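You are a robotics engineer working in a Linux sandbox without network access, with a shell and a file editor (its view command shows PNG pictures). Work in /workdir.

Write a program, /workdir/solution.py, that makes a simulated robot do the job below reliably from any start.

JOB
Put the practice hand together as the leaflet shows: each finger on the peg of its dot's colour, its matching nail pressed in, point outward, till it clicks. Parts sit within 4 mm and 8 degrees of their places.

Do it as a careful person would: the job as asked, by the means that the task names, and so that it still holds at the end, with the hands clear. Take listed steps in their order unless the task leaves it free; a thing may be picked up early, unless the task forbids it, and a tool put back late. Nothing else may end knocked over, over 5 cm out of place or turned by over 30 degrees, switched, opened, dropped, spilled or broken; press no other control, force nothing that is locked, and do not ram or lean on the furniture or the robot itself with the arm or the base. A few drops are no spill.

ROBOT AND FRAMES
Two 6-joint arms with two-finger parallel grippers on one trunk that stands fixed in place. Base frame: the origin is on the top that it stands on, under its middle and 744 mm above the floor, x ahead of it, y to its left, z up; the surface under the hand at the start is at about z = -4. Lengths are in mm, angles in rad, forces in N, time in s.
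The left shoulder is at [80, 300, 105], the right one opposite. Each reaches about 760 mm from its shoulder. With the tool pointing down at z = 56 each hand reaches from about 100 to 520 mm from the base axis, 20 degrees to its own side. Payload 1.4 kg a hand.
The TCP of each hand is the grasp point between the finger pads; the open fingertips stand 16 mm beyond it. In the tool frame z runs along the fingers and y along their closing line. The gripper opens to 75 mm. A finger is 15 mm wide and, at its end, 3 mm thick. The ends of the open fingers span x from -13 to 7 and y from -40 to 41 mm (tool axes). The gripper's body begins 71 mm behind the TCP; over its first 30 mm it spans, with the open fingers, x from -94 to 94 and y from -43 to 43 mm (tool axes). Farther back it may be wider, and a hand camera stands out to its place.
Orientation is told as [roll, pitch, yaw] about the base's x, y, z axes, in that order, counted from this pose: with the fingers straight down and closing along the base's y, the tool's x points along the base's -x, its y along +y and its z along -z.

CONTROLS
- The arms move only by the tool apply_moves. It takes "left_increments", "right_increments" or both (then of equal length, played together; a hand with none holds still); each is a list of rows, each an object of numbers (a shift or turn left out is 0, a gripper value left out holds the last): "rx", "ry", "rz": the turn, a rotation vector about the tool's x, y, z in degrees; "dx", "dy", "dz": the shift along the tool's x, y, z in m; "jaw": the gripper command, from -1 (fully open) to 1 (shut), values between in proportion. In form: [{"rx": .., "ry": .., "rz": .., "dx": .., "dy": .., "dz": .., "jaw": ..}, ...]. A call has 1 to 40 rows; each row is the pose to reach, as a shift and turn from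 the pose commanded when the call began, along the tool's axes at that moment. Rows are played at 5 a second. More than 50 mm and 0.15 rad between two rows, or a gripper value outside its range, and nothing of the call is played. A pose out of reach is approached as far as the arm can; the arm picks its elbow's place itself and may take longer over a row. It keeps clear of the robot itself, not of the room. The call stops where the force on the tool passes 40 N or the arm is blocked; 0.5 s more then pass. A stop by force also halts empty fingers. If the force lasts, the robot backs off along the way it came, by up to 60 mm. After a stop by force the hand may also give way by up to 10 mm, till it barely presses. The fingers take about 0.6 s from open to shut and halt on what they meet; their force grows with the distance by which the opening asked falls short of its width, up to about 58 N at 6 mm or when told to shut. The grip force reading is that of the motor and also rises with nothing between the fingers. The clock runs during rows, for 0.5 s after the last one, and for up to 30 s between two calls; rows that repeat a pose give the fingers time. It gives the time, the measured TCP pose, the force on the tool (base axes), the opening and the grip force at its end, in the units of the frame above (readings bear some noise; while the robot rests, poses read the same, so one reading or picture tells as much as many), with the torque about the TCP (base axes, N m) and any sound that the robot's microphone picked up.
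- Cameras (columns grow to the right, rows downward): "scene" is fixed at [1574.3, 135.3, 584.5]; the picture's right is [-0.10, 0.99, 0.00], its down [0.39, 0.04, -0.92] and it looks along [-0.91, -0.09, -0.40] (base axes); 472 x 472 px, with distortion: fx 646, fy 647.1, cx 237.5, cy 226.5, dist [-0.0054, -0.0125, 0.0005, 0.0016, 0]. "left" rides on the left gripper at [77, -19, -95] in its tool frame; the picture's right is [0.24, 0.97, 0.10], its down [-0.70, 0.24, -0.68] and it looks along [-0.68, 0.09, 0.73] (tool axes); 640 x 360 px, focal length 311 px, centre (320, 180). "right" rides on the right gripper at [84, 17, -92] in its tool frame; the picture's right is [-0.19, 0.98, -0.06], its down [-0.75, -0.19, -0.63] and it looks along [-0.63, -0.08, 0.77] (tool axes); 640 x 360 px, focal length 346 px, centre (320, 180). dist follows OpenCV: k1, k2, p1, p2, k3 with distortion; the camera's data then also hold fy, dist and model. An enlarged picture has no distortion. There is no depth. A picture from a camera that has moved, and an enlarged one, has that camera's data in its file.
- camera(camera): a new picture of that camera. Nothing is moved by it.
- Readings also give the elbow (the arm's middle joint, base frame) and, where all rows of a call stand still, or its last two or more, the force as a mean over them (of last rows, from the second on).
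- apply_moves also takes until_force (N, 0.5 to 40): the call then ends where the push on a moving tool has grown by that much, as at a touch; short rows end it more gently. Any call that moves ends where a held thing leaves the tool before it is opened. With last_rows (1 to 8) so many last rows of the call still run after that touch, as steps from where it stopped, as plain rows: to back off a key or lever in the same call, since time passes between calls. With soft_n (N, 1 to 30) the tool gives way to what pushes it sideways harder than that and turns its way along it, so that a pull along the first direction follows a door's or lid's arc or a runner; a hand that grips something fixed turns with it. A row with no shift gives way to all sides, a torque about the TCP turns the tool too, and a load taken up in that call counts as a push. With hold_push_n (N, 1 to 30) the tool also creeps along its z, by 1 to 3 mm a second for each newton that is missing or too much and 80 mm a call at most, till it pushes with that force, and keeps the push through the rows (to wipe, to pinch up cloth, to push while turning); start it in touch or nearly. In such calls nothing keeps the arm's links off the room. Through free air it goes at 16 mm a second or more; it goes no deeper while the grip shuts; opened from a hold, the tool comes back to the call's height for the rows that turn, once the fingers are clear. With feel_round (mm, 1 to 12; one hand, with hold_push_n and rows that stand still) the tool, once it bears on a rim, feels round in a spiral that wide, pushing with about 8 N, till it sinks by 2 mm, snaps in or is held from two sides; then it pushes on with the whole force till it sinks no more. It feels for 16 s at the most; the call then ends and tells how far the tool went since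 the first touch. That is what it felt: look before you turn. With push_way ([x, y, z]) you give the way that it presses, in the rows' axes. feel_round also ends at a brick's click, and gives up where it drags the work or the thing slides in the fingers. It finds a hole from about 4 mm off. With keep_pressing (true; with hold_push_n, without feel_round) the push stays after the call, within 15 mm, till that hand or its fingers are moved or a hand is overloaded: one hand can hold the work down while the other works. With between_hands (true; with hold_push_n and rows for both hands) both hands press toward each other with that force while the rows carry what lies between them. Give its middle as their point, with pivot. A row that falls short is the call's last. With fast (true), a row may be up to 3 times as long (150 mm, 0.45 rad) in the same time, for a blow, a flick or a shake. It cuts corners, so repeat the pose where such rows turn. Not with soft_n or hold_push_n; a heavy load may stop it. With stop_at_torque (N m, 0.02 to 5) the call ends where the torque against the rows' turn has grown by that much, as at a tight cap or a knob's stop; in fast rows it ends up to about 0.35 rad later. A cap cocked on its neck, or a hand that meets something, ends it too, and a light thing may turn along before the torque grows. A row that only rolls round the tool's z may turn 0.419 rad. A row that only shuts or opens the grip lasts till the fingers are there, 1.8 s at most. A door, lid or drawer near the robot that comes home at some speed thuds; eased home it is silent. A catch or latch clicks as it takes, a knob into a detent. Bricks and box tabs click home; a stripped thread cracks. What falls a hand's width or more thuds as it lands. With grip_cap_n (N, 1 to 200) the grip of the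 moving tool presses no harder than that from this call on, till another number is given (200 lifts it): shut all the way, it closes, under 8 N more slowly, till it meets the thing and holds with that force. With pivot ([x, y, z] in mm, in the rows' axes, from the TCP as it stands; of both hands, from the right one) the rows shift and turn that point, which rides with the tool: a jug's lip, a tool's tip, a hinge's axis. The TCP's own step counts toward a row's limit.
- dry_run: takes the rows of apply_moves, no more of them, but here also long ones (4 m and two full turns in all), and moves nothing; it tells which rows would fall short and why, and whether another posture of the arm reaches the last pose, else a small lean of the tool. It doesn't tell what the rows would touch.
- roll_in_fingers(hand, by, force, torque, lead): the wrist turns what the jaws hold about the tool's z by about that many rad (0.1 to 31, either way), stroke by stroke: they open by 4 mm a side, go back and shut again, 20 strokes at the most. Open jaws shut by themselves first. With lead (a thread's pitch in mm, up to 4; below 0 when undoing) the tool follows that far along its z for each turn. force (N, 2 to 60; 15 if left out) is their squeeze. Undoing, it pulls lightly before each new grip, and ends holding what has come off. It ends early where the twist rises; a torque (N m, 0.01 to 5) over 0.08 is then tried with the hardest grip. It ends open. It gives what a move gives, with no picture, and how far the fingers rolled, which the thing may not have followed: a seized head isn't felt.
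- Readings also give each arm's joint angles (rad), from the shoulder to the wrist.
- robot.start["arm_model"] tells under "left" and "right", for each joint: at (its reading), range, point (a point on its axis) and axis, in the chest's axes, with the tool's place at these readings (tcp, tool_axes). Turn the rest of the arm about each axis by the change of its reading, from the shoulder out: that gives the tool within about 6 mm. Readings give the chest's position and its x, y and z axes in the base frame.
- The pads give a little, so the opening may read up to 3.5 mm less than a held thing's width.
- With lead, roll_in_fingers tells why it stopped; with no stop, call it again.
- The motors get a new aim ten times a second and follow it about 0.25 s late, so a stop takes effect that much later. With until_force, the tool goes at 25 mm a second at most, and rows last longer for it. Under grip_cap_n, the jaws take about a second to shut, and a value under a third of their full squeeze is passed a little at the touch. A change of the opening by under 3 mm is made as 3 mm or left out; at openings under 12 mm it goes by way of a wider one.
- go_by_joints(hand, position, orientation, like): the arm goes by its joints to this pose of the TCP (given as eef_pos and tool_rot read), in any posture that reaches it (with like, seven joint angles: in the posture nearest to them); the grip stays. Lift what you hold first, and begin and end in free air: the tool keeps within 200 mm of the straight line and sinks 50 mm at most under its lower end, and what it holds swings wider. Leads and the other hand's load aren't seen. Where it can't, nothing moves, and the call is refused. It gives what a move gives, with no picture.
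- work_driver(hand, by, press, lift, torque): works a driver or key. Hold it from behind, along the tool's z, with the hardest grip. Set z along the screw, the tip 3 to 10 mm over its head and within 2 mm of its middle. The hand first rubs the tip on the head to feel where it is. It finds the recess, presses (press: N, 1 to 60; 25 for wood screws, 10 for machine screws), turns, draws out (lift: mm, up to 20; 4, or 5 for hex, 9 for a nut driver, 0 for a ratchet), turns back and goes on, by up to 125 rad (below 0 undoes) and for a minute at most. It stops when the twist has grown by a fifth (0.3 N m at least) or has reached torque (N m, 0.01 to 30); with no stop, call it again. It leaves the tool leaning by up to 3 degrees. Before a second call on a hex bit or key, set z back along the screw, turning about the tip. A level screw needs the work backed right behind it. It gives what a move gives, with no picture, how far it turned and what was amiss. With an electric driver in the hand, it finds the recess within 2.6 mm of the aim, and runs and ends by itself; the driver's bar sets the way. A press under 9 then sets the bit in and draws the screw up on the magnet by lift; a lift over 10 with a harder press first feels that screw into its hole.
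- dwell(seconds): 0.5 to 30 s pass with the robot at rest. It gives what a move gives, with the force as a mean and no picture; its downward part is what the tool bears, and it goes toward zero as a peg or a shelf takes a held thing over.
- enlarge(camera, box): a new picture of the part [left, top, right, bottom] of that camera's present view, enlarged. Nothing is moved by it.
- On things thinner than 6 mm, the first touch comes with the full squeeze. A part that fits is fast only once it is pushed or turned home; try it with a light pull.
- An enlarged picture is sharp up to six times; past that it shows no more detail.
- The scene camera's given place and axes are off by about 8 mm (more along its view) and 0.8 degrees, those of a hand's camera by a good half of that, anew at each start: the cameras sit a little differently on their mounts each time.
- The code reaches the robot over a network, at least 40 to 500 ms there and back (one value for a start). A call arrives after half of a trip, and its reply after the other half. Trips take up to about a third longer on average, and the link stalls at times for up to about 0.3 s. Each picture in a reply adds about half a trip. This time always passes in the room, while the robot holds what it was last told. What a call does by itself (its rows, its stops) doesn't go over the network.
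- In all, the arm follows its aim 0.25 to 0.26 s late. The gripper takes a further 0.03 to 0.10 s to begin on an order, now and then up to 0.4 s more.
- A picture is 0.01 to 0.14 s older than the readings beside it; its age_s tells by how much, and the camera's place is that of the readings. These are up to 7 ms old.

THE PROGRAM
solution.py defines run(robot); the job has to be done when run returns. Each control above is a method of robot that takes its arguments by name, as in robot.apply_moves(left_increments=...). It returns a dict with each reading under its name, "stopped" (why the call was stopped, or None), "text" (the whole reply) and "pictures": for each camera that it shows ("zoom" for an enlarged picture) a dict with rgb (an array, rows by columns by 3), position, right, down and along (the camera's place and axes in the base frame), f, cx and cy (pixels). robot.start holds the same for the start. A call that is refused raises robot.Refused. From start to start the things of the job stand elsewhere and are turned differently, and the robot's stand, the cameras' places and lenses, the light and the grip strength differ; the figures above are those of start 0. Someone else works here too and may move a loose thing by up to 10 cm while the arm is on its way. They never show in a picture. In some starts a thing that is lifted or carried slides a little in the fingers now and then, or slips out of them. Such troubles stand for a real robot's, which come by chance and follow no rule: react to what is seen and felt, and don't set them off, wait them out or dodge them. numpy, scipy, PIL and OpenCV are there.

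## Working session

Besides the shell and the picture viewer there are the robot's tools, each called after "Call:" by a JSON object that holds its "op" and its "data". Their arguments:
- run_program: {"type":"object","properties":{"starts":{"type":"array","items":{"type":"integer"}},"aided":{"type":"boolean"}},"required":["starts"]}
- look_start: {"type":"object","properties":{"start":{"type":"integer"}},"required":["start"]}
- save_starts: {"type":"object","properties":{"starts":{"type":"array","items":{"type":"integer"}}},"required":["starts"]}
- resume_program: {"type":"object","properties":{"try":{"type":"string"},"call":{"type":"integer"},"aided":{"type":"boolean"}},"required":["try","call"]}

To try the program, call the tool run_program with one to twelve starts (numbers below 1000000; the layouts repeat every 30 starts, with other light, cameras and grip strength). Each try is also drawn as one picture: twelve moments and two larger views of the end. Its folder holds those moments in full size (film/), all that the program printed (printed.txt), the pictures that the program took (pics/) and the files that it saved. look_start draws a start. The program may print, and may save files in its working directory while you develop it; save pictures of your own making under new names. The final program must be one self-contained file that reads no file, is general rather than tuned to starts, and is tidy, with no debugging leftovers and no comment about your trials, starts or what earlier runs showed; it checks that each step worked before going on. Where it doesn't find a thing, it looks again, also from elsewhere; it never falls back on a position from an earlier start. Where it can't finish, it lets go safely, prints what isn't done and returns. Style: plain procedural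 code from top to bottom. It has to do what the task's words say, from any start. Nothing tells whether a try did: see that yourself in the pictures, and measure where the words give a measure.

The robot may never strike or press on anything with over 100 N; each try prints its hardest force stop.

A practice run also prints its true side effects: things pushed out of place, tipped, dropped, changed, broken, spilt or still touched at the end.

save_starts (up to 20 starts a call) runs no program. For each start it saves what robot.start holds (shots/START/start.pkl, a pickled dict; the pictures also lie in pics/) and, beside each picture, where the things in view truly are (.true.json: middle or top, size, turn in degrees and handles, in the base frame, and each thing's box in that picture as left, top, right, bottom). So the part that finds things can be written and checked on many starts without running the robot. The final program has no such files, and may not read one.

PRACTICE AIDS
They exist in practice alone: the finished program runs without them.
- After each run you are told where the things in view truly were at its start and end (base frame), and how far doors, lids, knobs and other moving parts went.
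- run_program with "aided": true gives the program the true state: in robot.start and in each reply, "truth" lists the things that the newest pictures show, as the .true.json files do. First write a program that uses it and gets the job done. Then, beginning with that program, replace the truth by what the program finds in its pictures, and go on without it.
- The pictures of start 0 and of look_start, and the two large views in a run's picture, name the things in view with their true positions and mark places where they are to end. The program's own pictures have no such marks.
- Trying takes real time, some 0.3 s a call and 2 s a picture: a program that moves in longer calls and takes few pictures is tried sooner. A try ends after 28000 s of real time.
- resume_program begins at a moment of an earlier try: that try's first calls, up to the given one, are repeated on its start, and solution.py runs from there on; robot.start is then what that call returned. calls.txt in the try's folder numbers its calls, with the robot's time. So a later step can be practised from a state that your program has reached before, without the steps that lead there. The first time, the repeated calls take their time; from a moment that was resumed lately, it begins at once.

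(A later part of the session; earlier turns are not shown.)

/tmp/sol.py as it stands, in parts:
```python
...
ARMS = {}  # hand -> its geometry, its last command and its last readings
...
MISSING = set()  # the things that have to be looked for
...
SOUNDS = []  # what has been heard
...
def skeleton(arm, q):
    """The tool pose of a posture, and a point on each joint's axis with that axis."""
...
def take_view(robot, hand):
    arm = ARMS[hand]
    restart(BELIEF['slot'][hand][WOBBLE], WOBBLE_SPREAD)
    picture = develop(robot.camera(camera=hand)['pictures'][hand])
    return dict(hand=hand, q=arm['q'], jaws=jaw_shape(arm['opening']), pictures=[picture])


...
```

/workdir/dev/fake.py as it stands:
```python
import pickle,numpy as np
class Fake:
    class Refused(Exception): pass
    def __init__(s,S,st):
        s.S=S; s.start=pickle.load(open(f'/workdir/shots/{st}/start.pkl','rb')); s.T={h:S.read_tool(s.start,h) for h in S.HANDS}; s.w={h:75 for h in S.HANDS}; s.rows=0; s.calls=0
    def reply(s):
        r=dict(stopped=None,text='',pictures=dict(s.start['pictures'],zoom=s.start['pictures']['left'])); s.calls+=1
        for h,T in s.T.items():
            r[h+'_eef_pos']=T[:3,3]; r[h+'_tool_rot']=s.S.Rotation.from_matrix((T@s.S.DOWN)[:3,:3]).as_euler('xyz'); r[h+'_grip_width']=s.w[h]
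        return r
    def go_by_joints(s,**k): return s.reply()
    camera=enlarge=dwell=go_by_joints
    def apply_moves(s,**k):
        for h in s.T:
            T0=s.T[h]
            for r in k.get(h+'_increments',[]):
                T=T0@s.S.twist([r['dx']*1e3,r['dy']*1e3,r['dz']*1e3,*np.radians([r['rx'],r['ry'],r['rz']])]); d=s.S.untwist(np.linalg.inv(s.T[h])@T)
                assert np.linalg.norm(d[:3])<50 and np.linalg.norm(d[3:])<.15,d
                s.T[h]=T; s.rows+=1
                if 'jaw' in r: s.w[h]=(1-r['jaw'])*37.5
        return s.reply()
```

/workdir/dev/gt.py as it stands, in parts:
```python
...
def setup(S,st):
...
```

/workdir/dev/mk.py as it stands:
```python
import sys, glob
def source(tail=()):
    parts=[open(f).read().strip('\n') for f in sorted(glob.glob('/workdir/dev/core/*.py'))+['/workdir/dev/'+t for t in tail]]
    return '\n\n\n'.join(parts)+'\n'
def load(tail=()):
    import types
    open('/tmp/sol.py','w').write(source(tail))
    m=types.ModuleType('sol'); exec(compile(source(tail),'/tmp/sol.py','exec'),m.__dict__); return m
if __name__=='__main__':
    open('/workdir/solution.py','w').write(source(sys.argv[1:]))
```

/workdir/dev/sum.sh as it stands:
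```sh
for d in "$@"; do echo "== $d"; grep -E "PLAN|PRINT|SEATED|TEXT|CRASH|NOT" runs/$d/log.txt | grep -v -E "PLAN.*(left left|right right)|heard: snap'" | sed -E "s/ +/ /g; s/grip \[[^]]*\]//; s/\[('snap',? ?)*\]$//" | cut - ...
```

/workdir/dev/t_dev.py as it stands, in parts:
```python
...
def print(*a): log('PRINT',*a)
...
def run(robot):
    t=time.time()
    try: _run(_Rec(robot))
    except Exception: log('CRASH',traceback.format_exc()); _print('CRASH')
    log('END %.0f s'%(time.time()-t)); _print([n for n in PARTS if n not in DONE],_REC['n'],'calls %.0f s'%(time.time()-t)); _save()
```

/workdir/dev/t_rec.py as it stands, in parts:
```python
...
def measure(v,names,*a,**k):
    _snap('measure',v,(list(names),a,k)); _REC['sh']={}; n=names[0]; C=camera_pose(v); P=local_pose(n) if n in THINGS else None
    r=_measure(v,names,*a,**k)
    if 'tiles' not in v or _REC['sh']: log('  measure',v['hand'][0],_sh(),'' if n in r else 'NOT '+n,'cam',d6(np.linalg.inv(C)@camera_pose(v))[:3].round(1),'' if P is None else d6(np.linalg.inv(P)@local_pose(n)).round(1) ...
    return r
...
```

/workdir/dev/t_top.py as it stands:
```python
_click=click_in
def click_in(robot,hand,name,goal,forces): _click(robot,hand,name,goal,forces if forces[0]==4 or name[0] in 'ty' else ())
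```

Call:
{"op": "run_program", "data": {"starts": [1,6,13,22], "aided": true}}

```text
start 1: the program ran to its end; ended at 202 s after 171 calls; force stops 0; side effects: ph finger2 is still touched; picture: runs/016_start1/film.png
truly, at the start (base frame, mm): practice hand board middle [323.0, 25.0, 24.0], turned -92.0 degrees; practice thumb middle [188.0, 319.0, 9.0], turned 69.0 degrees; practice index finger middle [315.0, 185.0, 9.0], turned 72.0 degrees; practice middle finger middle [372.0, 407.0, 9.0], turned 89.0 degrees; practice ring finger middle [360.0, 289.0, 9.0], turned 36.0 degrees; practice little finger middle [180.0, 185.0, 9.0], turned -107.0 degrees; red false nail middle [303.0, -202.0, 16.0], turned -130.0 degrees; yellow false nail middle [356.0, -247.0, 16.0], turned -130.0 degrees; teal false nail middle [251.0, -158.0, 16.0], turned -130.0 degrees; blue false nail middle [301.0, -259.0, 16.0], turned -130.0 degrees; purple false nail middle [248.0, -214.0, 16.0], turned -130.0 degrees; nail holder middle [292.0, -222.0, 8.0], turned -130.0 degrees; leaflet middle [584.0, -81.0, 127.0], turned -88.0 degrees
truly, at the end (base frame, mm): practice hand board middle [323.0, 25.0, 24.0], turned -92.0 degrees; practice thumb middle [188.0, 319.0, 9.0], turned 69.0 degrees; practice index finger middle [315.0, 185.0, 9.0], turned 72.0 degrees; practice middle finger middle [277.0, 25.0, 60.0], turned -87.0 degrees; practice ring finger middle [360.0, 289.0, 9.0], turned 36.0 degrees; practice little finger middle [180.0, 185.0, 9.0], turned -107.0 degrees; red false nail middle [303.0, -202.0, 16.0], turned -130.0 degrees; yellow false nail middle [356.0, -247.0, 16.0], turned -130.0 degrees; teal false nail middle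 [251.0, -158.0, 16.0], turned -130.0 degrees; blue false nail middle [301.0, -259.0, 16.0], turned -130.0 degrees; purple false nail middle [248.0, -214.0, 16.0], turned -130.0 degrees; nail holder middle [292.0, -222.0, 8.0], turned -130.0 degrees; leaflet middle [584.0, -81.0, 127.0], turned -88.0 degrees
CRASH
['teal finger', 'blue finger', 'yellow finger', 'purple finger', 'red finger', 'teal nail', 'blue nail', 'yellow nail', 'purple nail', 'red nail'] 171 calls 167 s

start 6: the program ran to its end; ended at 199 s after 157 calls; force stops 0; side effects: ph finger2 is still touched; picture: runs/016_start6/film.png
truly, at the start (base frame, mm): practice hand board middle [387.0, 2.0, 21.0], turned -97.0 degrees; practice thumb middle [441.0, 357.0, 6.0], turned 9.0 degrees; practice index finger middle [328.0, 248.0, 6.0], turned 148.0 degrees; practice middle finger middle [445.0, 187.0, 6.0], turned 65.0 degrees; practice ring finger middle [368.0, 343.0, 6.0], turned 160.0 degrees; practice little finger middle [255.0, 247.0, 6.0], turned 138.0 degrees; red false nail middle [258.0, -187.0, 14.0], turned -87.0 degrees; yellow false nail middle [324.0, -183.0, 14.0], turned -87.0 degrees; teal false nail middle [191.0, -191.0, 14.0], turned -87.0 degrees; blue false nail middle [294.0, -228.0, 14.0], turned -87.0 degrees; purple false nail middle [227.0, -232.0, 14.0], turned -87.0 degrees; nail holder middle [263.0, -209.0, 6.0], turned -87.0 degrees; leaflet middle [636.0, -15.0, 140.0], turned -96.0 degrees
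truly, at the end (base frame, mm): practice hand board middle [387.0, 2.0, 21.0], turned -97.0 degrees; practice thumb middle [441.0, 357.0, 6.0], turned 9.0 degrees; practice index finger middle [328.0, 248.0, 6.0], turned 148.0 degrees; practice middle finger middle [343.0, 7.0, 56.0], turned -92.0 degrees; practice little finger middle [255.0, 247.0, 6.0], turned 138.0 degrees; red false nail middle [258.0, -187.0, 14.0], turned -87.0 degrees; yellow false nail middle [324.0, -183.0, 14.0], turned -87.0 degrees; teal false nail middle [191.0, -191.0, 14.0], turned -87.0 degrees; blue false nail middle [294.0, -228.0, 14.0], turned -87.0 degrees; purple false nail middle [227.0, -232.0, 14.0], turned -87.0 degrees; nail holder middle [263.0, -209.0, 6.0], turned -87.0 degrees; leaflet middle [636.0, -15.0, 140.0], turned -96.0 degrees
CRASH
['teal finger', 'blue finger', 'yellow finger', 'purple finger', 'red finger', 'teal nail', 'blue nail', 'yellow nail', 'purple nail', 'red nail'] 157 calls 160 s

start 13: the program ran to its end; ended at 130 s after 127 calls; force stops 0; side effects: ph finger2 is still touched; picture: runs/016_start13/film.png
truly, at the start (base frame, mm): practice hand board middle [397.0, -102.0, 20.0], turned -97.0 degrees; practice thumb middle [420.0, 98.0, 4.0], turned -105.0 degrees; practice index finger middle [424.0, 221.0, 4.0], turned 94.0 degrees; practice middle finger middle [140.0, 12.0, 4.0], turned 39.0 degrees; practice ring finger middle [330.0, 131.0, 4.0], turned -118.0 degrees; practice little finger middle [206.0, -59.0, 4.0], turned 83.0 degrees; red false nail middle [391.0, -292.0, 12.0], turned -77.0 degrees; yellow false nail middle [463.0, -275.0, 12.0], turned -77.0 degrees; teal false nail middle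 [319.0, -309.0, 12.0], turned -77.0 degrees; blue false nail middle [438.0, -331.0, 12.0], turned -77.0 degrees; purple false nail middle [366.0, -348.0, 12.0], turned -77.0 degrees; nail holder middle [401.0, -315.0, 3.0], turned -77.0 degrees; leaflet middle [636.0, -52.0, 118.0], turned -89.0 degrees
truly, at the end (base frame, mm): practice hand board middle [397.0, -102.0, 20.0], turned -97.0 degrees; practice thumb middle [420.0, 98.0, 4.0], turned -105.0 degrees; practice index finger middle [424.0, 221.0, 4.0], turned 94.0 degrees; practice middle finger middle [346.0, -96.0, 58.0], turned -91.0 degrees; practice ring finger middle [330.0, 131.0, 4.0], turned -118.0 degrees; practice little finger middle [206.0, -59.0, 4.0], turned 83.0 degrees; red false nail middle [391.0, -292.0, 12.0], turned -77.0 degrees; yellow false nail middle [463.0, -275.0, 12.0], turned -77.0 degrees; teal false nail middle [319.0, -309.0, 12.0], turned -77.0 degrees; blue false nail middle [438.0, -331.0, 12.0], turned -77.0 degrees; purple false nail middle [366.0, -348.0, 12.0], turned -77.0 degrees; nail holder middle [401.0, -315.0, 3.0], turned -77.0 degrees; leaflet middle [636.0, -52.0, 118.0], turned -89.0 degrees
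CRASH
['teal finger', 'blue finger', 'yellow finger', 'purple finger', 'red finger', 'teal nail', 'blue nail', 'yellow nail', 'purple nail', 'red nail'] 127 calls 114 s

start 22: the program ran to its end; ended at 106 s after 120 calls; force stops 0; side effects: ph finger2 is still touched; picture: runs/016_start22/film.png
truly, at the start (base frame, mm): practice hand board middle [372.0, -37.0, 18.0], turned -80.0 degrees; practice thumb middle [228.0, 247.0, 2.0], turned 96.0 degrees; practice index finger middle [465.0, 200.0, 2.0], turned 97.0 degrees; practice middle finger middle [162.0, -20.0, 2.0], turned 12.0 degrees; practice ring finger middle [372.0, 167.0, 2.0], turned 76.0 degrees; practice little finger middle [326.0, 250.0, 2.0], turned -19.0 degrees; red false nail middle [376.0, -205.0, 10.0], turned -90.0 degrees; yellow false nail middle [445.0, -205.0, 10.0], turned -90.0 degrees; teal false nail middle [307.0, -205.0, 10.0], turned -90.0 degrees; blue false nail middle [411.0, -250.0, 10.0], turned -90.0 degrees; nail holder middle [381.0, -227.0, 2.0], turned -90.0 degrees; leaflet middle [637.0, -9.0, 119.0], turned -88.0 degrees
truly, at the end (base frame, mm): practice hand board middle [372.0, -37.0, 18.0], turned -80.0 degrees; practice thumb middle [228.0, 247.0, 2.0], turned 96.0 degrees; practice index finger middle [465.0, 200.0, 2.0], turned 97.0 degrees; practice middle finger middle [325.0, -46.0, 54.0], turned -74.0 degrees; practice ring finger middle [372.0, 167.0, 2.0], turned 76.0 degrees; practice little finger middle [326.0, 250.0, 2.0], turned -19.0 degrees; red false nail middle [376.0, -205.0, 10.0], turned -90.0 degrees; yellow false nail middle [445.0, -205.0, 10.0], turned -90.0 degrees; teal false nail middle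 [307.0, -205.0, 10.0], turned -90.0 degrees; blue false nail middle [411.0, -250.0, 10.0], turned -90.0 degrees; purple false nail middle [342.0, -249.0, 10.0], turned -90.0 degrees; nail holder middle [381.0, -227.0, 2.0], turned -90.0 degrees; leaflet middle [637.0, -9.0, 119.0], turned -88.0 degrees
CRASH
['teal finger', 'blue finger', 'yellow finger', 'purple finger', 'red finger', 'teal nail', 'blue nail', 'yellow nail', 'purple nail', 'red nail'] 120 calls 93 s
```

```bash
cd /workdir; tail -8 runs/016_start22/log.txt | cut -c1-200; sed -i 's/n=names\[0\]; C=/n=list(names)[0]; C=/' dev/t_rec.py
cat > dev/smoke.py <<'EOF'
# whole run on a fake robot: perfect joints, vision stubbed (after really running it once per kind)
import mk,gt,time,sys,os,numpy as np
from fake import Fake
os.chdir('/tmp')
for st in map(int,sys.argv[1:]):
    os.makedirs(f'/tmp/smoke/{st}',exist_ok=True); os.chdir(f'/tmp/smoke/{st}')
    S=mk.load(['t_rec.py','t_dev.py']); F=Fake(S,st); t=time.time()
    def wake(robot):
        gt.setup(S,st)
        for h,a in S.ARMS.items(): a.update(lag=S.LAG*0,halted=False); F.T[h]=S.skeleton(a,a['q'])[0]; F.w[h]=18
        S.MISSING.difference_update(S.THINGS)
    S.wake=wake; S.survey=lambda r:None
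    S._measure=lambda v,names,*a,**k:list(names)
    S._find=lambda v,n,*a,**k:n in S.THINGS
    S.overview=lambda r,h:S.take_view(r,h)
    S._snap=lambda *a:None
    sj=S.set_jaws
    S.set_jaws=lambda r,h,o,**k:sj(r,h,o or 13,**k)
    pr=S._press
    def press(r,h,g,p,f):
        z=pr(r,h,g,p,f)
        if f==19: S.SOUNDS.append('snap')
        if f<=3: pr(r,h,g,p,0)
        return 0
    S._press=press
    S._print=lambda *a:None
    S.run(F)
    L=open('log.txt').read().split('\n'); pl=[l.split() for l in L if 'PLAN' in l]
    o={}
    for w in pl:
        if w[5] not in S.HANDS: o[w[3][0]+w[4][0]]=o.get(w[3][0]+w[4][0],'')+w[6][0].upper()
    print(st,' '.join('%-3s'%v for v in o.values()),F.calls,F.rows,'%.0fs'%(time.time()-t),[l[18:] for l in dict.fromkeys(l[:0]+' '*12+l[12:] for l in L if 'PRINT' in l and '[]' not in l)],flush=True)
    if any('CRASH' in l for l in L): print('\n'.join(L[-14:]))
EOF
export OMP_NUM_THREADS=1; python3 dev/smoke.py 1 6
```

```text
  File "solution.py", line 1224, in look_at_board
    seen = measure(view, dict.fromkeys([name] + riders('board')))
  File "solution.py", line 1376, in measure
    _snap('measure',v,(list(names),a,k)); _REC['sh']={}; n=names[0]; C=camera_pose(v); P=local_pose(n) if n in THINGS else None
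                                                           ~~~~~^^^
KeyError: 0

 120  105.0 END 93 s
1 LL  L   L   L   LL  R   R   R   R   R   444 1030 16s []
6 LL  L   L   L   L   R   R   R   RL  R   445 1067 13s []
```

```bash
cd /workdir; python3 dev/mk.py t_rec.py t_dev.py t_top.py
```

```text
(no output)
```

Call:
{"op": "run_program", "data": {"starts": [1,6,13,22], "aided": true}}

```text
start 1: the program ran to its end; ended at 754 s after 622 calls; force stops 0; side effects: none; picture: runs/017_start1/film.png
truly, at the start (base frame, mm): practice hand board middle [323.0, 25.0, 24.0], turned -92.0 degrees; practice thumb middle [188.0, 319.0, 9.0], turned 69.0 degrees; practice index finger middle [315.0, 185.0, 9.0], turned 72.0 degrees; practice middle finger middle [372.0, 407.0, 9.0], turned 89.0 degrees; practice ring finger middle [360.0, 289.0, 9.0], turned 36.0 degrees; practice little finger middle [180.0, 185.0, 9.0], turned -107.0 degrees; red false nail middle [303.0, -202.0, 16.0], turned -130.0 degrees; yellow false nail middle [356.0, -247.0, 16.0], turned -130.0 degrees; teal false nail middle [251.0, -158.0, 16.0], turned -130.0 degrees; blue false nail middle [301.0, -259.0, 16.0], turned -130.0 degrees; purple false nail middle [248.0, -214.0, 16.0], turned -130.0 degrees; nail holder middle [292.0, -222.0, 8.0], turned -130.0 degrees; leaflet middle [584.0, -81.0, 127.0], turned -88.0 degrees
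truly, at the end (base frame, mm): practice hand board middle [323.0, 25.0, 24.0], turned -92.0 degrees; practice thumb middle [344.0, -33.0, 20.0], turned -40.0 degrees; practice index finger middle [289.0, -4.0, 20.0], turned -74.0 degrees; practice middle finger middle [278.0, 24.0, 20.0], turned -84.0 degrees; practice ring finger middle [285.0, 56.0, 20.0], turned -101.0 degrees; practice little finger middle [305.0, 83.0, 20.0], turned -117.0 degrees; red false nail middle [326.0, -54.0, 22.0], turned -40.0 degrees; yellow false nail middle [254.0, -14.0, 22.0], turned -73.0 degrees; teal false nail middle [236.0, 20.0, 22.0], turned -85.0 degrees; blue false nail middle [247.0, 64.0, 22.0], turned -101.0 degrees; purple false nail middle [278.0, 96.0, 22.0], turned -118.0 degrees; nail holder middle [291.0, -223.0, 8.0], turned -130.0 degrees
[] 622 calls 678 s

start 6: the program ran to its end; ended at 806 s after 611 calls; force stops 0; side effects: none; picture: runs/017_start6/film.png
truly, at the start (base frame, mm): practice hand board middle [387.0, 2.0, 21.0], turned -97.0 degrees; practice thumb middle [441.0, 357.0, 6.0], turned 9.0 degrees; practice index finger middle [328.0, 248.0, 6.0], turned 148.0 degrees; practice middle finger middle [445.0, 187.0, 6.0], turned 65.0 degrees; practice ring finger middle [368.0, 343.0, 6.0], turned 160.0 degrees; practice little finger middle [255.0, 247.0, 6.0], turned 138.0 degrees; red false nail middle [258.0, -187.0, 14.0], turned -87.0 degrees; yellow false nail middle [324.0, -183.0, 14.0], turned -87.0 degrees; teal false nail middle [191.0, -191.0, 14.0], turned -87.0 degrees; blue false nail middle [294.0, -228.0, 14.0], turned -87.0 degrees; purple false nail middle [227.0, -232.0, 14.0], turned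 -87.0 degrees; nail holder middle [263.0, -209.0, 6.0], turned -87.0 degrees; leaflet middle [636.0, -15.0, 140.0], turned -96.0 degrees
truly, at the end (base frame, mm): practice hand board middle [387.0, 1.0, 21.0], turned -97.0 degrees; practice thumb middle [403.0, -56.0, 18.0], turned -45.0 degrees; practice index finger middle [353.0, -25.0, 18.0], turned -77.0 degrees; practice middle finger middle [344.0, 6.0, 18.0], turned -93.0 degrees; practice ring finger middle [353.0, 34.0, 18.0], turned -104.0 degrees; practice little finger middle [375.0, 58.0, 18.0], turned -123.0 degrees; red false nail middle [384.0, -75.0, 19.0], turned -48.0 degrees; yellow false nail middle [318.0, -33.0, 19.0], turned -77.0 degrees; teal false nail middle [303.0, 8.0, 19.0], turned -93.0 degrees; blue false nail middle [317.0, 43.0, 19.0], turned -105.0 degrees; purple false nail middle [350.0, 74.0, 19.0], turned -119.0 degrees; nail holder middle [261.0, -208.0, 6.0], turned -86.0 degrees
[] 611 calls 708 s

start 13: the program ran to its end; ended at 3854 s after 3531 calls; force stops 0; side effects: ph nail0 is still touched; picture: runs/017_start13/film.png
truly, at the start (base frame, mm): practice hand board middle [397.0, -102.0, 20.0], turned -97.0 degrees; practice thumb middle [420.0, 98.0, 4.0], turned -105.0 degrees; practice index finger middle [424.0, 221.0, 4.0], turned 94.0 degrees; practice middle finger middle [140.0, 12.0, 4.0], turned 39.0 degrees; practice ring finger middle [330.0, 131.0, 4.0], turned -118.0 degrees; practice little finger middle [206.0, -59.0, 4.0], turned 83.0 degrees; red false nail middle [391.0, -292.0, 12.0], turned -77.0 degrees; yellow false nail middle [463.0, -275.0, 12.0], turned -77.0 degrees; teal false nail middle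 [319.0, -309.0, 12.0], turned -77.0 degrees; blue false nail middle [438.0, -331.0, 12.0], turned -77.0 degrees; purple false nail middle [366.0, -348.0, 12.0], turned -77.0 degrees; nail holder middle [401.0, -315.0, 3.0], turned -77.0 degrees; leaflet middle [636.0, -52.0, 118.0], turned -89.0 degrees
truly, at the end (base frame, mm): practice hand board middle [396.0, -104.0, 20.0], turned -96.0 degrees; practice thumb middle [416.0, -168.0, 16.0], turned -43.0 degrees; practice index finger middle [225.0, -211.0, 4.0], turned -107.0 degrees; practice middle finger middle [348.0, -99.0, 16.0], turned -91.0 degrees; practice ring finger middle [335.0, -199.0, 15.0], turned 57.0 degrees; practice little finger middle [381.0, -41.0, 16.0], turned -121.0 degrees; red false nail middle [340.0, -355.0, 345.0], turned -101.0 degrees; yellow false nail middle [291.0, -63.0, 11.0], turned -155.0 degrees; blue false nail middle [302.0, -98.0, 18.0], turned -92.0 degrees; purple false nail middle [333.0, -356.0, 3.0], turned -77.0 degrees; nail holder middle [399.0, -315.0, 3.0], turned -77.0 degrees
['teal nail', 'blue nail', 'yellow nail', 'purple nail', 'red nail'] 3531 calls 4310 s

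start 22: the program ran to its end; ended at 697 s after 705 calls; force stops 0; side effects: none; picture: runs/017_start22/film.png
truly, at the start (base frame, mm): practice hand board middle [372.0, -37.0, 18.0], turned -80.0 degrees; practice thumb middle [228.0, 247.0, 2.0], turned 96.0 degrees; practice index finger middle [465.0, 200.0, 2.0], turned 97.0 degrees; practice middle finger middle [162.0, -20.0, 2.0], turned 12.0 degrees; practice ring finger middle [372.0, 167.0, 2.0], turned 76.0 degrees; practice little finger middle [326.0, 250.0, 2.0], turned -19.0 degrees; red false nail middle [376.0, -205.0, 10.0], turned -90.0 degrees; yellow false nail middle [445.0, -205.0, 10.0], turned -90.0 degrees; teal false nail middle [307.0, -205.0, 10.0], turned -90.0 degrees; blue false nail middle [411.0, -250.0, 10.0], turned -90.0 degrees; nail holder middle [381.0, -227.0, 2.0], turned -90.0 degrees; leaflet middle [637.0, -9.0, 119.0], turned -88.0 degrees
truly, at the end (base frame, mm): practice hand board middle [372.0, -37.0, 18.0], turned -79.0 degrees; practice thumb middle [406.0, -90.0, 14.0], turned -27.0 degrees; practice index finger middle [346.0, -73.0, 14.0], turned -62.0 degrees; practice middle finger middle [329.0, -46.0, 14.0], turned -74.0 degrees; practice ring finger middle [330.0, -15.0, 14.0], turned -88.0 degrees; practice little finger middle [343.0, 15.0, 14.0], turned -105.0 degrees; red false nail middle [393.0, -115.0, 16.0], turned -30.0 degrees; yellow false nail middle [314.0, -90.0, 16.0], turned -60.0 degrees; teal false nail middle [289.0, -58.0, 16.0], turned -75.0 degrees; blue false nail middle [291.0, -16.0, 16.0], turned -92.0 degrees; purple false nail middle [314.0, 22.0, 16.0], turned -105.0 degrees; nail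 holder middle [379.0, -229.0, 2.0], turned -89.0 degrees
[] 705 calls 663 s
```

```bash
cd /workdir; bash dev/sum.sh 017_start{1,6,13,22} | grep -v -E "PLAN.*direct|SEATED.*finger"
```

```text
== 017_start1
 100 108.1 PLAN teal finger None left  [ 0. 0. -1.] r [404. 344. 0. 0. 0. 32.] 1s
 278 328.7 PLAN red finger None left  [ 0. 0.41 -0.91] r [ 393. 372. 0. -0. -0. -145.] 1s
 402 470.2 SEATED teal nail [ 0.3 -0.4 0.6 0.3 -0.1 -0.5] 
 443 514.8 SEATED blue nail [-0. -0.2 1.2 0.6 -0.1 0.6] 
 508 597.4 SEATED yellow nail [-0. -0.5 0.4 0.6 0. 0.8] 
 547 639.8 SEATED purple nail [ 0.4 -0.3 0.9 0.6 0.2 -0.4] 
 602 714.8 SEATED red nail [ 0. -0.2 0.8 0.4 -0.1 -0.4] 
 622 753.6 PRINT not done: 
== 017_start6
 108 113.0 measure l tef:0 NOT teal finger cam [0. 0. 0.] [-0. 0. -0. -0. 0. 0.]
 108 113.0 PLAN teal finger None left  [ 0. 0. -1.] r [383. 221. 0. 0. 0. -29.] 1s
 335 424.7 measure r bob:21 NOT board cam [ 0. -0. 0.] [ 0. 0. 0. -0. 0. 0.]
 373 478.6 SEATED teal nail [ 0.1 -0.3 0.3 0.2 -0.2 -0.1] 
 411 523.8 SEATED blue nail [ 0.2 -0. 1.2 0.5 -0.2 -0.2] 
 468 610.9 SEATED yellow nail [ 0.1 -0.2 0.3 0.4 -0. -0.3] 
 468 610.9 PLAN purple nail holder right  [ 0. 0. -1.] t [222. -25. 1. 13. -9. -72.] 0s
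 539 700.9 SEATED purple nail [-0.2 0.2 1.1 0.3 0.1 2.8] 
 593 773.2 SEATED red nail [ 0.2 0. 1. 0.4 -0.2 -2.6] 
 611 806.0 PRINT not done: 
== 017_start13
 74 72.6 measure r hoh:40 NOT holder cam [-0. 0. 0.] [-0. 0. 0. 0. -0. 0.]
 190 222.9 PLAN yellow finger None left  [ 0. 0. -1.] r [225. 60. 0. 0. 0. -36.] 1s
 294 358.4 PLAN red finger None left  [ 0. 0. -1.] t [230. -5. 0. 0. 0. -56.] 1s
 314 387.2 measure l ref:15 NOT red finger cam [ 0. -0. 0.] [-0. 0. 0. 0. 0. 0.]
 341 425.1 measure r ref:11 NOT red finger cam [ 0. -0. -0.] [-0. -0. 0. 0. 0. 0.]
 427 519.8 PRINT the teal finger is not where it was
 468 564.9 PRINT the teal finger is not where it was
 510 611.6 PRINT the teal finger is not where it was
 521 616.8 measure r tef:0 NOT teal finger cam [ 0. 0. -0.] [ 0. -0. 0. -0. 0. -0.]
 532 625.1 measure r tef:0 NOT teal finger cam [-0. 0. 0.] [0. 0. 0. 0. 0. 0.]
 543 632.2 measure r tef:0 NOT teal finger cam [0. 0. 0.] [-0. 0. 0. -0. 0. 0.]
 555 646.4 measure l tef:0 NOT teal finger cam [-0. -0. 0.] [ 0. 0. 0. -0. 0. 0.]
 567 661.3 measure l tef:2 NOT teal finger cam [ 0. 0. -0.] [-0. 0. 0. -0. -0. 0.]
 590 685.6 measure l tef:3 NOT teal finger cam [ 0. -0. 0.] [ 0. 0. 0. 0. -0. -0.]
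 626 731.2 measure r hoh:0 NOT holder cam [0. 0. 0.] [ 0. 0. -0. -0. -0. -0.]
 626 731.2 measure r tef:0 NOT teal finger cam [0. 0. 0.] [ 0. 0. -0. 0. 0. 0.]
 637 740.0 measure r tef:2 NOT teal finger cam [ 0. -0. 0.] [-0. -0. 0. -0. -0. 0.]
 648 748.2 measure r tef:0 NOT teal finger cam [0. 0. 0.] [ 0. 0. 0. -0. -0. 0.]
 661 767.1 measure r tef:0 NOT teal finger cam [ 0. -0. 0.] [0. 0. 0. 0. 0. 0.]
 663 783.8 TEXT ['heard: thud', 'stopped in row 24 (right hand): the held thing left the tool; the commanded pose is now the measu
 663 783.8 PRINT the right arm stopped: stopped in row 24 (right hand): the held thing left the tool; the commanded pose is now th
 676 789.4 measure r tef:1 NOT teal finger cam [0. 0. 0.] [-0. 0. 0. 0. 0. 0.]
 687 797.0 measure r tef:1 NOT teal finger cam [0. 0. 0.] [ 0. 0. 0. -0. -0. -0.]
 699 810.8 measure l tef:0 NOT teal finger cam [-0. 0. 0.] [ 0. 0. 0. -0. -0. 0.]
 711 825.3 measure l tef:2 NOT teal finger cam [0. 0. 0.] [ 0. -0. 0. -0. 0. -0.]
 722 833.7 measure l tef:0 NOT teal finger cam [-0. -0. -0.] [ 0. -0. 0. -0. -0. 0.]
 734 848.1 measure l tef:1 NOT teal finger cam [-0. 0. 0.] [-0. 0. 0. 0. 0. -0.]
 783 913.5 measure r tef:0 NOT teal finger cam [0. 0. 0.] [ 0. 0. 0. 0. 0. -0.]
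 795 928.1 measure r tef:1 NOT teal finger cam [-0. 0. 0.] [ 0. 0. 0. -0. -0. 0.]
 806 937.7 measure r tef:0 NOT teal finger cam [-0. 0. 0.] [ 0. 0. 0. 0. 0. -0.]
 817 947.9 measure r tef:2 NOT teal finger cam [ 0. -0. 0.] [ 0. 0. -0. -0. 0. 0.]
 817 947.9 PRINT the teal finger is nowhere to be seen
 828 956.8 measure r hoh:45 NOT holder cam [0. 0. 0.] [-0. 0. -0. -0. 0. 0.]
 828 956.8 measure r tef:1 NOT teal finger cam [0. 0. 0.] [-0. 0. 0. 0. 0. 0.]
 839 964.3 measure r tef:1 NOT teal finger cam [-0. 0. 0.] [ 0. 0. 0. 0. -0. -0.]
 852 981.6 measure l tef:0 NOT teal finger cam [-0. 0. 0.] [-0. 0. 0. -0. 0. 0.]
 863 989.4 measure l tef:3 NOT teal finger cam [0. 0. 0.] [-0. 0. 0. 0. 0. 0.]
 886 1013.2 measure l tef:5 NOT teal finger cam [ 0. -0. 0.] [ 0. 0. 0. -0. 0. 0.]
 933 1066.9 measure r tef:6 NOT teal finger cam [-0. 0. 0.] [0. 0. 0. 0. 0. 0.]
 944 1075.4 measure r tef:0 NOT teal finger cam [ 0. -0. 0.] [ 0. 0. -0. -0. -0. -0.]
 955 1085.0 measure r tef:0 NOT teal finger cam [0. 0. 0.] [-0. 0. 0. 0. -0. -0.]
 967 1098.9 PRINT the teal finger is nowhere to be seen
 979 1112.2 measure r tef:0 NOT teal finger cam [-0. 0. 0.] [-0. 0. 0. 0. -0. 0.]
 990 1119.8 measure r tef:2 NOT teal finger cam [0. 0. 0.] [ 0. 0. 0. 0. -0. 0.]
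1003 1137.2 measure l tef:1 NOT teal finger cam [0. 0. 0.] [-0. 0. 0. -0. 0. 0.]
1014 1144.7 measure l tef:2 NOT teal finger cam [ 0. -0. 0.] [ 0. 0. 0. 0. 0. -0.]
1038 1176.2 measure l tef:8 NOT teal finger cam [0. 0. 0.] [ 0. 0. -0. -0. -0. -0.]
1073 1214.8 measure r tef:0 NOT teal finger cam [ 0. 0. -0.] [-0. -0. 0. 0. 0. -0.]
1085 1231.0 measure r tef:4 NOT teal finger cam [-0. -0. 0.] [ 0. 0. 0. 0. 0. -0.]
1096 1239.0 measure r tef:1 NOT teal finger cam [0. 0. 0.] [ 0. 0. 0. 0. 0. -0.]
1107 1248.8 measure r tef:0 NOT teal finger cam [0. 0. 0.] [ 0. 0. 0. 0. -0. -0.]
1119 1262.7 PRINT the teal finger is nowhere to be seen
1131 1276.1 measure r tef:1 NOT teal finger cam [-0. -0. 0.] [-0. 0. 0. -0. -0. -0.]
1143 1290.3 measure r tef:1 NOT teal finger cam [ 0. 0. -0.] [ 0. 0. 0. -0. 0. -0.]
1157 1310.5 measure l tef:0 NOT teal finger cam [ 0. -0. 0.] [ 0. -0. -0. 0. 0. 0.]
1169 1325.7 measure l tef:0 NOT teal finger cam [0. 0. 0.] [ 0. 0. 0. -0. 0. 0.]
1191 1342.2 measure l tef:5 NOT teal finger cam [0. 0. 0.] [ 0. 0. 0. 0. -0. 0.]
1202 1351.4 measure l tef:2 NOT teal finger cam [-0. 0. 0.] [ 0. -0. 0. -0. 0. 0.]
1237 1387.9 measure r tef:3 NOT teal finger cam [0. 0. 0.] [ 0. 0. 0. 0. -0. 0.]
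1249 1403.0 measure r tef:1 NOT teal finger cam [-0. -0. 0.] [ 0. 0. 0. -0. 0. -0.]
1261 1417.2 measure r hoh:10 NOT holder cam [0. 0. 0.] [ 0. -0. -0. 0. 0. -0.]
1261 1417.2 measure r tef:1 NOT teal finger cam [0. 0. 0.] [-0. 0. 0. -0. -0. -0.]
1272 1427.2 measure r tef:1 NOT teal finger cam [0. 0. 0.] [ 0. 0. 0. 0. -0. -0.]
1272 1427.2 PRINT the teal finger is nowhere to be seen
1283 1436.4 measure r tef:1 NOT teal finger cam [ 0. -0. 0.] [ 0. -0. 0. 0. 0. -0.]
1294 1443.8 measure r tef:0 NOT teal finger cam [0. 0. 0.] [ 0. -0. 0. -0. -0. -0.]
1306 1458.0 measure l tef:0 NOT teal finger cam [-0. -0. 0.] [-0. 0. 0. -0. 0. 0.]
1318 1473.2 measure l tef:2 NOT teal finger cam [0. 0. 0.] [ 0. 0. 0. -0. 0. 0.]
1329 1481.5 measure l tef:0 NOT teal finger cam [-0. 0. 0.] [ 0. 0. 0. -0. -0. -0.]
1340 1489.6 measure l tef:8 NOT teal finger cam [0. 0. 0.] [ 0. 0. -0. -0. 0. 0.]
1387 1541.0 measure r tef:2 NOT teal finger cam [0. 0. 0.] [-0. 0. 0. -0. 0. 0.]
1398 1549.4 measure r tef:0 NOT teal finger cam [-0. 0. 0.] [ 0. 0. 0. 0. 0. -0.]
1409 1558.9 measure r hoh:7 NOT holder cam [0. 0. 0.] [-0. -0. 0. 0. -0. -0.]
1409 1558.9 measure r tef:0 NOT teal finger cam [0. 0. 0.] [0. 0. 0. 0. 0. 0.]
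1420 1569.2 measure r tef:2 NOT teal finger cam [-0. -0. 0.] [ 0. -0. -0. -0. -0. 0.]
1420 1569.2 PRINT the teal finger is nowhere to be seen
1432 1585.8 measure r tef:1 NOT teal finger cam [ 0. -0. 0.] [ 0. 0. 0. 0. 0. -0.]
1443 1592.8 measure r tef:0 NOT teal finger cam [0. 0. 0.] [ 0. 0. 0. -0. 0. 0.]
1456 1609.4 measure l tef:1 NOT teal finger cam [0. 0. 0.] [-0. 0. 0. -0. 0. 0.]
1467 1617.2 measure l tef:0 NOT teal finger cam [-0. 0. -0.] [-0. 0. 0. -0. -0. 0.]
1489 1633.4 measure l tef:5 NOT teal finger cam [-0. -0. 0.] [ 0. -0. 0. 0. -0. 0.]
1500 1642.6 measure l tef:2 NOT teal finger cam [-0. 0. 0.] [ 0. 0. 0. -0. 0. 0.]
1534 1675.6 measure r tef:5 NOT teal finger cam [ 0. -0. -0.] [ 0. 0. 0. -0. -0. -0.]
1545 1684.2 measure r tef:0 NOT teal finger cam [-0. -0. 0.] [ 0. 0. 0. 0. -0. 0.]
1556 1693.8 measure r tef:0 NOT teal finger cam [-0. 0. 0.] [ 0. 0. 0. -0. 0. 0.]
1568 1707.4 PRINT the teal finger is nowhere to be seen
1580 1720.8 measure r tef:0 NOT teal finger cam [-0. 0. 0.] [ 0. 0. 0. -0. -0. 0.]
1591 1728.4 measure r tef:1 NOT teal finger cam [-0. -0. 0.] [ 0. -0. 0. -0. 0. -0.]
1603 1742.8 measure l tef:1 NOT teal finger cam [ 0. 0. -0.] [ 0. 0. -0. -0. -0. 0.]
1615 1757.8 measure l tef:2 NOT teal finger cam [-0. 0. 0.] [ 0. 0. 0. 0. -0. 0.]
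1637 1774.3 measure l tef:7 NOT teal finger cam [0. 0. 0.] [-0. -0. 0. 0. 0. -0.]
1649 1788.2 measure l tef:2 NOT teal finger cam [0. 0. 0.] [ 0. 0. 0. -0. -0. -0.]
1683 1821.0 measure r tef:7 NOT teal finger cam [0. 0. 0.] [ 0. 0. 0. -0. 0. 0.]
1694 1829.3 measure r tef:0 NOT teal finger cam [-0. 0. 0.] [ 0. 0. 0. 0. -0. -0.]
1707 1848.0 measure r tef:0 NOT teal finger cam [-0. 0. 0.] [ 0. 0. 0. -0. 0. 0.]
1718 1857.7 PRINT the teal finger is nowhere to be seen
1750 1899.5 PRINT the blue finger is not where it was
1762 1909.8 measure r tef:1 NOT teal finger cam [0. 0. 0.] [ 0. 0. 0. 0. -0. -0.]
1780 1937.7 PRINT the blue finger is not where it was
1791 1943.8 measure r tef:0 NOT teal finger cam [-0. 0. 0.] [ 0. 0. 0. -0. -0. 0.]
1824 1986.9 PRINT the blue finger is not where it was
1836 1996.6 measure r tef:2 NOT teal finger cam [0. 0. 0.] [ 0. -0. -0. 0. -0. -0.]
1858 2027.5 PRINT the blue finger is not where it was
1869 2033.8 measure r tef:0 NOT teal finger cam [-0. 0. 0.] [-0. -0. 0. 0. -0. -0.]
1896 2070.4 PRINT the blue finger is not where it was
1924 2100.9 PRINT the blue finger is not where it was
1936 2110.9 measure r blf:0 NOT blue finger cam [0. 0. 0.] [ 0. 0. 0. 0. 0. -0.]
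1947 2118.3 measure r blf:1 NOT blue finger cam [-0. 0. 0.] [ 0. 0. 0. 0. 0. -0.]
1959 2132.9 measure r hoh:3 NOT holder cam [0. 0. 0.] [ 0. 0. 0. -0. 0. -0.]
1959 2132.9 measure r blf:0 NOT blue finger cam [0. 0. 0.] [ 0. 0. 0. 0. -0. -0.]
1971 2146.9 measure l blf:8 NOT blue finger cam [0. 0. 0.] [ 0. 0. 0. 0. -0. -0.]
1982 2154.8 measure l blf:0 NOT blue finger cam [ 0. -0. 0.] [-0. 0. -0. 0. 0. -0.]
2004 2171.4 measure l blf:0 NOT blue finger cam [0. 0. 0.] [ 0. 0. 0. 0. -0. -0.]
2015 2181.1 measure l blf:1 NOT blue finger cam [ 0. 0. -0.] [-0. 0. 0. -0. -0. 0.]
2038 2205.9 measure r hoh:0 NOT holder cam [0. 0. 0.] [-0. 0. 0. 0. -0. -0.]
2038 2205.9 measure r blf:3 NOT blue finger cam [0. 0. 0.] [ 0. 0. 0. -0. 0. 0.]
2060 2223.0 measure r blf:1 NOT blue finger cam [ 0. -0. 0.] [ 0. -0. 0. -0. 0. 0.]
2073 2241.4 measure r blf:0 NOT blue finger cam [ 0. -0. 0.] [-0. 0. 0. -0. 0. -0.]
2085 2258.1 measure r blf:0 NOT blue finger cam [-0. 0. 0.] [-0. 0. -0. 0. 0. -0.]
2085 2258.1 PRINT the blue finger is nowhere to be seen
2096 2267.1 measure r blf:0 NOT blue finger cam [0. 0. 0.] [ 0. 0. 0. 0. 0. -0.]
2107 2274.6 measure r hoh:6 NOT holder cam [ 0. -0. -0.] [ 0. 0. 0. 0. -0. -0.]
2107 2274.6 measure r blf:0 NOT blue finger cam [ 0. -0. -0.] [ 0. -0. 0. 0. 0. -0.]
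2129 2305.0 SEATED blue nail [-0. -0.1 0.9 0.3 -0.3 -1.3] 
2215 2418.7 PRINT the yellow finger is not where it was
2226 2426.2 measure r yef:0 NOT yellow finger cam [-0. -0. -0.] [ 0. -0. 0. 0. -0. 0.]
2238 2438.6 measure r yef:0 NOT yellow finger cam [-0. 0. 0.] [-0. -0. 0. 0. 0. 0.]
2250 2452.1 measure r yef:3 NOT yellow finger cam [ 0. 0. -0.] [-0. -0. 0. 0. -0. 0.]
2264 2472.9 measure l yef:0 NOT yellow finger cam [0. 0. 0.] [ 0. 0. 0. 0. -0. 0.]
2276 2487.6 measure l yef:0 NOT yellow finger cam [ 0. -0. 0.] [-0. 0. 0. 0. -0. -0.]
2298 2503.6 measure l yef:0 NOT yellow finger cam [ 0. -0. 0.] [-0. 0. 0. -0. -0. 0.]
2309 2512.8 measure l yef:0 NOT yellow finger cam [0. 0. 0.] [ 0. 0. 0. 0. -0. 0.]
2333 2541.4 measure r hoh:0 NOT holder cam [0. 0. 0.] [ 0. 0. 0. 0. 0. -0.]
2333 2541.4 measure r yef:0 NOT yellow finger cam [0. 0. 0.] [ 0. 0. 0. -0. -0. -0.]
2345 2556.3 measure r yef:5 NOT yellow finger cam [0. 0. 0.] [ 0. -0. -0. -0. 0. -0.]
2356 2564.8 measure r yef:5 NOT yellow finger cam [0. 0. 0.] [ 0. -0. -0. 0. 0. 0.]
2368 2578.8 measure r yef:0 NOT yellow finger cam [0. 0. 0.] [0. 0. 0. 0. 0. 0.]
2379 2589.5 measure r yef:1 NOT yellow finger cam [ 0. -0. -0.] [-0. 0. -0. -0. 0. 0.]
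2379 2589.5 PRINT the yellow finger is nowhere to be seen
2391 2605.3 measure r yef:2 NOT yellow finger cam [-0. 0. 0.] [-0. 0. 0. 0. -0. 0.]
2402 2613.1 measure r yef:10 NOT yellow finger cam [-0. -0. 0.] [ 0. 0. 0. -0. 0. 0.]
2415 2630.2 measure l yef:0 NOT yellow finger cam [0. 0. 0.] [ 0. 0. 0. -0. 0. 0.]
2426 2638.2 measure l yef:0 NOT yellow finger cam [ 0. -0. 0.] [ 0. -0. 0. 0. 0. -0.]
2449 2661.9 measure l yef:0 NOT yellow finger cam [-0. 0. 0.] [ 0. 0. 0. 0. -0. -0.]
2461 2675.5 measure l yef:0 NOT yellow finger cam [ 0. -0. 0.] [-0. -0. 0. 0. 0. -0.]
2484 2699.9 measure r hoh:0 NOT holder cam [-0. 0. 0.] [-0. -0. 0. -0. 0. 0.]
2484 2699.9 measure r yef:0 NOT yellow finger cam [-0. 0. 0.] [ 0. 0. 0. -0. 0. -0.]
2495 2708.8 measure r yef:0 NOT yellow finger cam [ 0. -0. 0.] [ 0. 0. 0. -0. 0. -0.]
2506 2717.8 measure r yef:5 NOT yellow finger cam [0. 0. 0.] [ 0. 0. 0. -0. -0. -0.]
2517 2728.3 measure r yef:0 NOT yellow finger cam [0. 0. 0.] [0. 0. 0. 0. 0. 0.]
2518 2740.4 TEXT ['heard: thud'] None
2529 2742.6 measure r bob:6 NOT board cam [0. 0. 0.] [ 0. 0. 0. -0. 0. 0.]
2529 2742.6 measure r yef:2 NOT yellow finger cam [-0. 0. 0.] [ 0. 0. 0. 0. 0. -0.]
2529 2742.6 PRINT the yellow finger is nowhere to be seen
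2540 2751.7 measure r yef:3 NOT yellow finger cam [0. 0. 0.] [ 0. 0. 0. -0. -0. -0.]
2546 2766.0 PRINT the yellow finger is not where it was
2562 2780.6 PRINT the yellow finger is not where it was
2578 2796.4 PRINT the yellow finger is not where it was
2594 2810.5 PRINT the yellow finger is not where it was
2610 2825.7 PRINT the yellow finger is not where it was
2627 2846.1 PRINT the yellow finger is not where it was
2645 2868.1 PRINT the yellow finger is not where it was
2661 2884.3 PRINT the yellow finger is not where it was
2691 2915.3 measure r pun:0 NOT purple nail cam [ 0. -0. 0.] [ 0. 0. 0. 0. -0. 0.]
2691 2915.3 PRINT the purple nail is not where it was
2702 2921.9 measure r pun:0 NOT purple nail cam [0. 0. 0.] [ 0. 0. 0. 0. -0. -0.]
2713 2929.7 measure r pun:0 NOT purple nail cam [-0. 0. 0.] [ 0. -0. 0. 0. -0. -0.]
2752 2985.6 measure r pun:0 NOT purple nail cam [0. 0. 0.] [ 0. -0. 0. -0. 0. -0.]
2752 2985.6 PRINT the purple nail is not where it was
2763 2991.9 measure r bob:39 NOT board cam [0. 0. 0.] [ 0. 0. -0. 0. -0. -0.]
2763 2991.9 measure r pun:0 NOT purple nail cam [0. 0. 0.] [ 0. 0. 0. 0. -0. -0.]
2774 2999.2 measure r bob:45 NOT board cam [-0. 0. 0.] [-0. 0. 0. -0. -0. 0.]
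2774 2999.2 measure r pun:0 NOT purple nail cam [ 0. 0. -0.] [ 0. 0. -0. 0. 0. 0.]
2799 3039.6 PRINT the purple nail is not where it was
2810 3043.6 measure r pun:0 NOT purple nail cam [ 0. 0. -0.] [ 0. 0. -0. -0. 0. -0.]
2814 3054.1 measure r pun:43 NOT purple nail cam [ 0. 0. -0.] [ 0. 0. 0. -0. 0. -0.]
2814 3054.1 PRINT the purple nail is not where it was
2829 3070.6 measure r pun:43 NOT purple nail cam [-0. 0. 0.] [ 0. -0. 0. 0. -0. -0.]
2829 3070.6 PRINT the purple nail is not where it was
2844 3086.1 measure r pun:43 NOT purple nail cam [ 0. 0. -0.] [-0. 0. 0. 0. 0. -0.]
2844 3086.1 PRINT the purple nail is not where it was
2855 3091.1 measure r pun:46 NOT purple nail cam [0. 0. 0.] [ 0. 0. 0. 0. 0. -0.]
2870 3110.2 measure r pun:41 NOT purple nail cam [-0. -0. 0.] [ 0. 0. 0. -0. -0. 0.]
2870 3110.2 PRINT the purple nail is not where it was
2881 3115.2 measure r bob:46 NOT board cam [-0. 0. -0.] [0. 0. 0. 0. 0. 0.]
2885 3125.7 measure r pun:42 NOT purple nail cam [ 0. -0. -0.] [ 0. 0. -0. -0. 0. -0.]
2885 3125.7 PRINT the purple nail is not where it was
2896 3130.8 measure r pun:42 NOT purple nail cam [ 0. -0. 0.] [ 0. -0. 0. -0. 0. -0.]
2911 3151.3 measure r pun:41 NOT purple nail cam [0. 0. 0.] [ 0. -0. 0. 0. -0. 0.]
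2911 3151.3 PRINT the purple nail is not where it was
2926 3166.2 measure r pun:41 NOT purple nail cam [0. 0. 0.] [-0. 0. 0. -0. 0. -0.]
2926 3166.2 PRINT the purple nail is not where it was
3022 3274.6 PRINT the red nail does not go into its seat
3044 3296.0 PRINT the red finger is not where it was
3055 3303.9 measure r ref:19 NOT red finger cam [0. 0. 0.] [ 0. 0. 0. -0. -0. -0.]
3067 3319.1 measure r ref:21 NOT red finger cam [0. 0. 0.] [ 0. 0. 0. 0. -0. 0.]
3078 3327.1 measure r ref:4 NOT red finger cam [-0. 0. 0.] [ 0. 0. 0. -0. 0. -0.]
3078 3327.1 measure r pun:14 NOT purple nail cam [-0. 0. 0.] [-0. 0. -0. 0. -0. 0.]
3113 3375.7 PRINT the red finger is not where it was
3154 3421.4 PRINT the red finger is not where it was
3222 3496.4 PRINT the red finger is not where it was
3250 3529.9 PRINT the red finger is not where it was
3278 3562.3 PRINT the red finger is not where it was
3306 3594.7 PRINT the red finger is not where it was
3417 3723.5 PRINT the red nail does not go into its seat
3512 3830.6 PRINT the red nail does not go into its seat
3529 3846.6 PRINT the red finger is not where it was
3531 3853.4 PRINT not done: ['teal nail', 'blue nail', 'yellow nail', 'purple nail', 'red nail']
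== 017_start22
 232 204.0 PLAN blue finger None left  [ 0. 0. -1.] r [368. 196. 0. 0. 0. 152.] 1s
 505 481.9 SEATED teal nail [ 0. -0.1 0.7 0.4 -0.5 -0.8] 
 540 511.0 SEATED blue nail [ 0.3 -0. 1.4 0.7 -0.5 -2.6] 
 603 582.7 SEATED yellow nail [-0.2 -0.3 0.7 0.5 -0.7 0.3] 
 638 612.5 SEATED purple nail [ 0.3 -0.2 1.2 0.6 -0.5 -0.7] 
 689 673.4 SEATED red nail [ 0.2 -0.2 0.8 0.4 -0.6 -2.4] 
 705 697.2 PRINT not done: 
```

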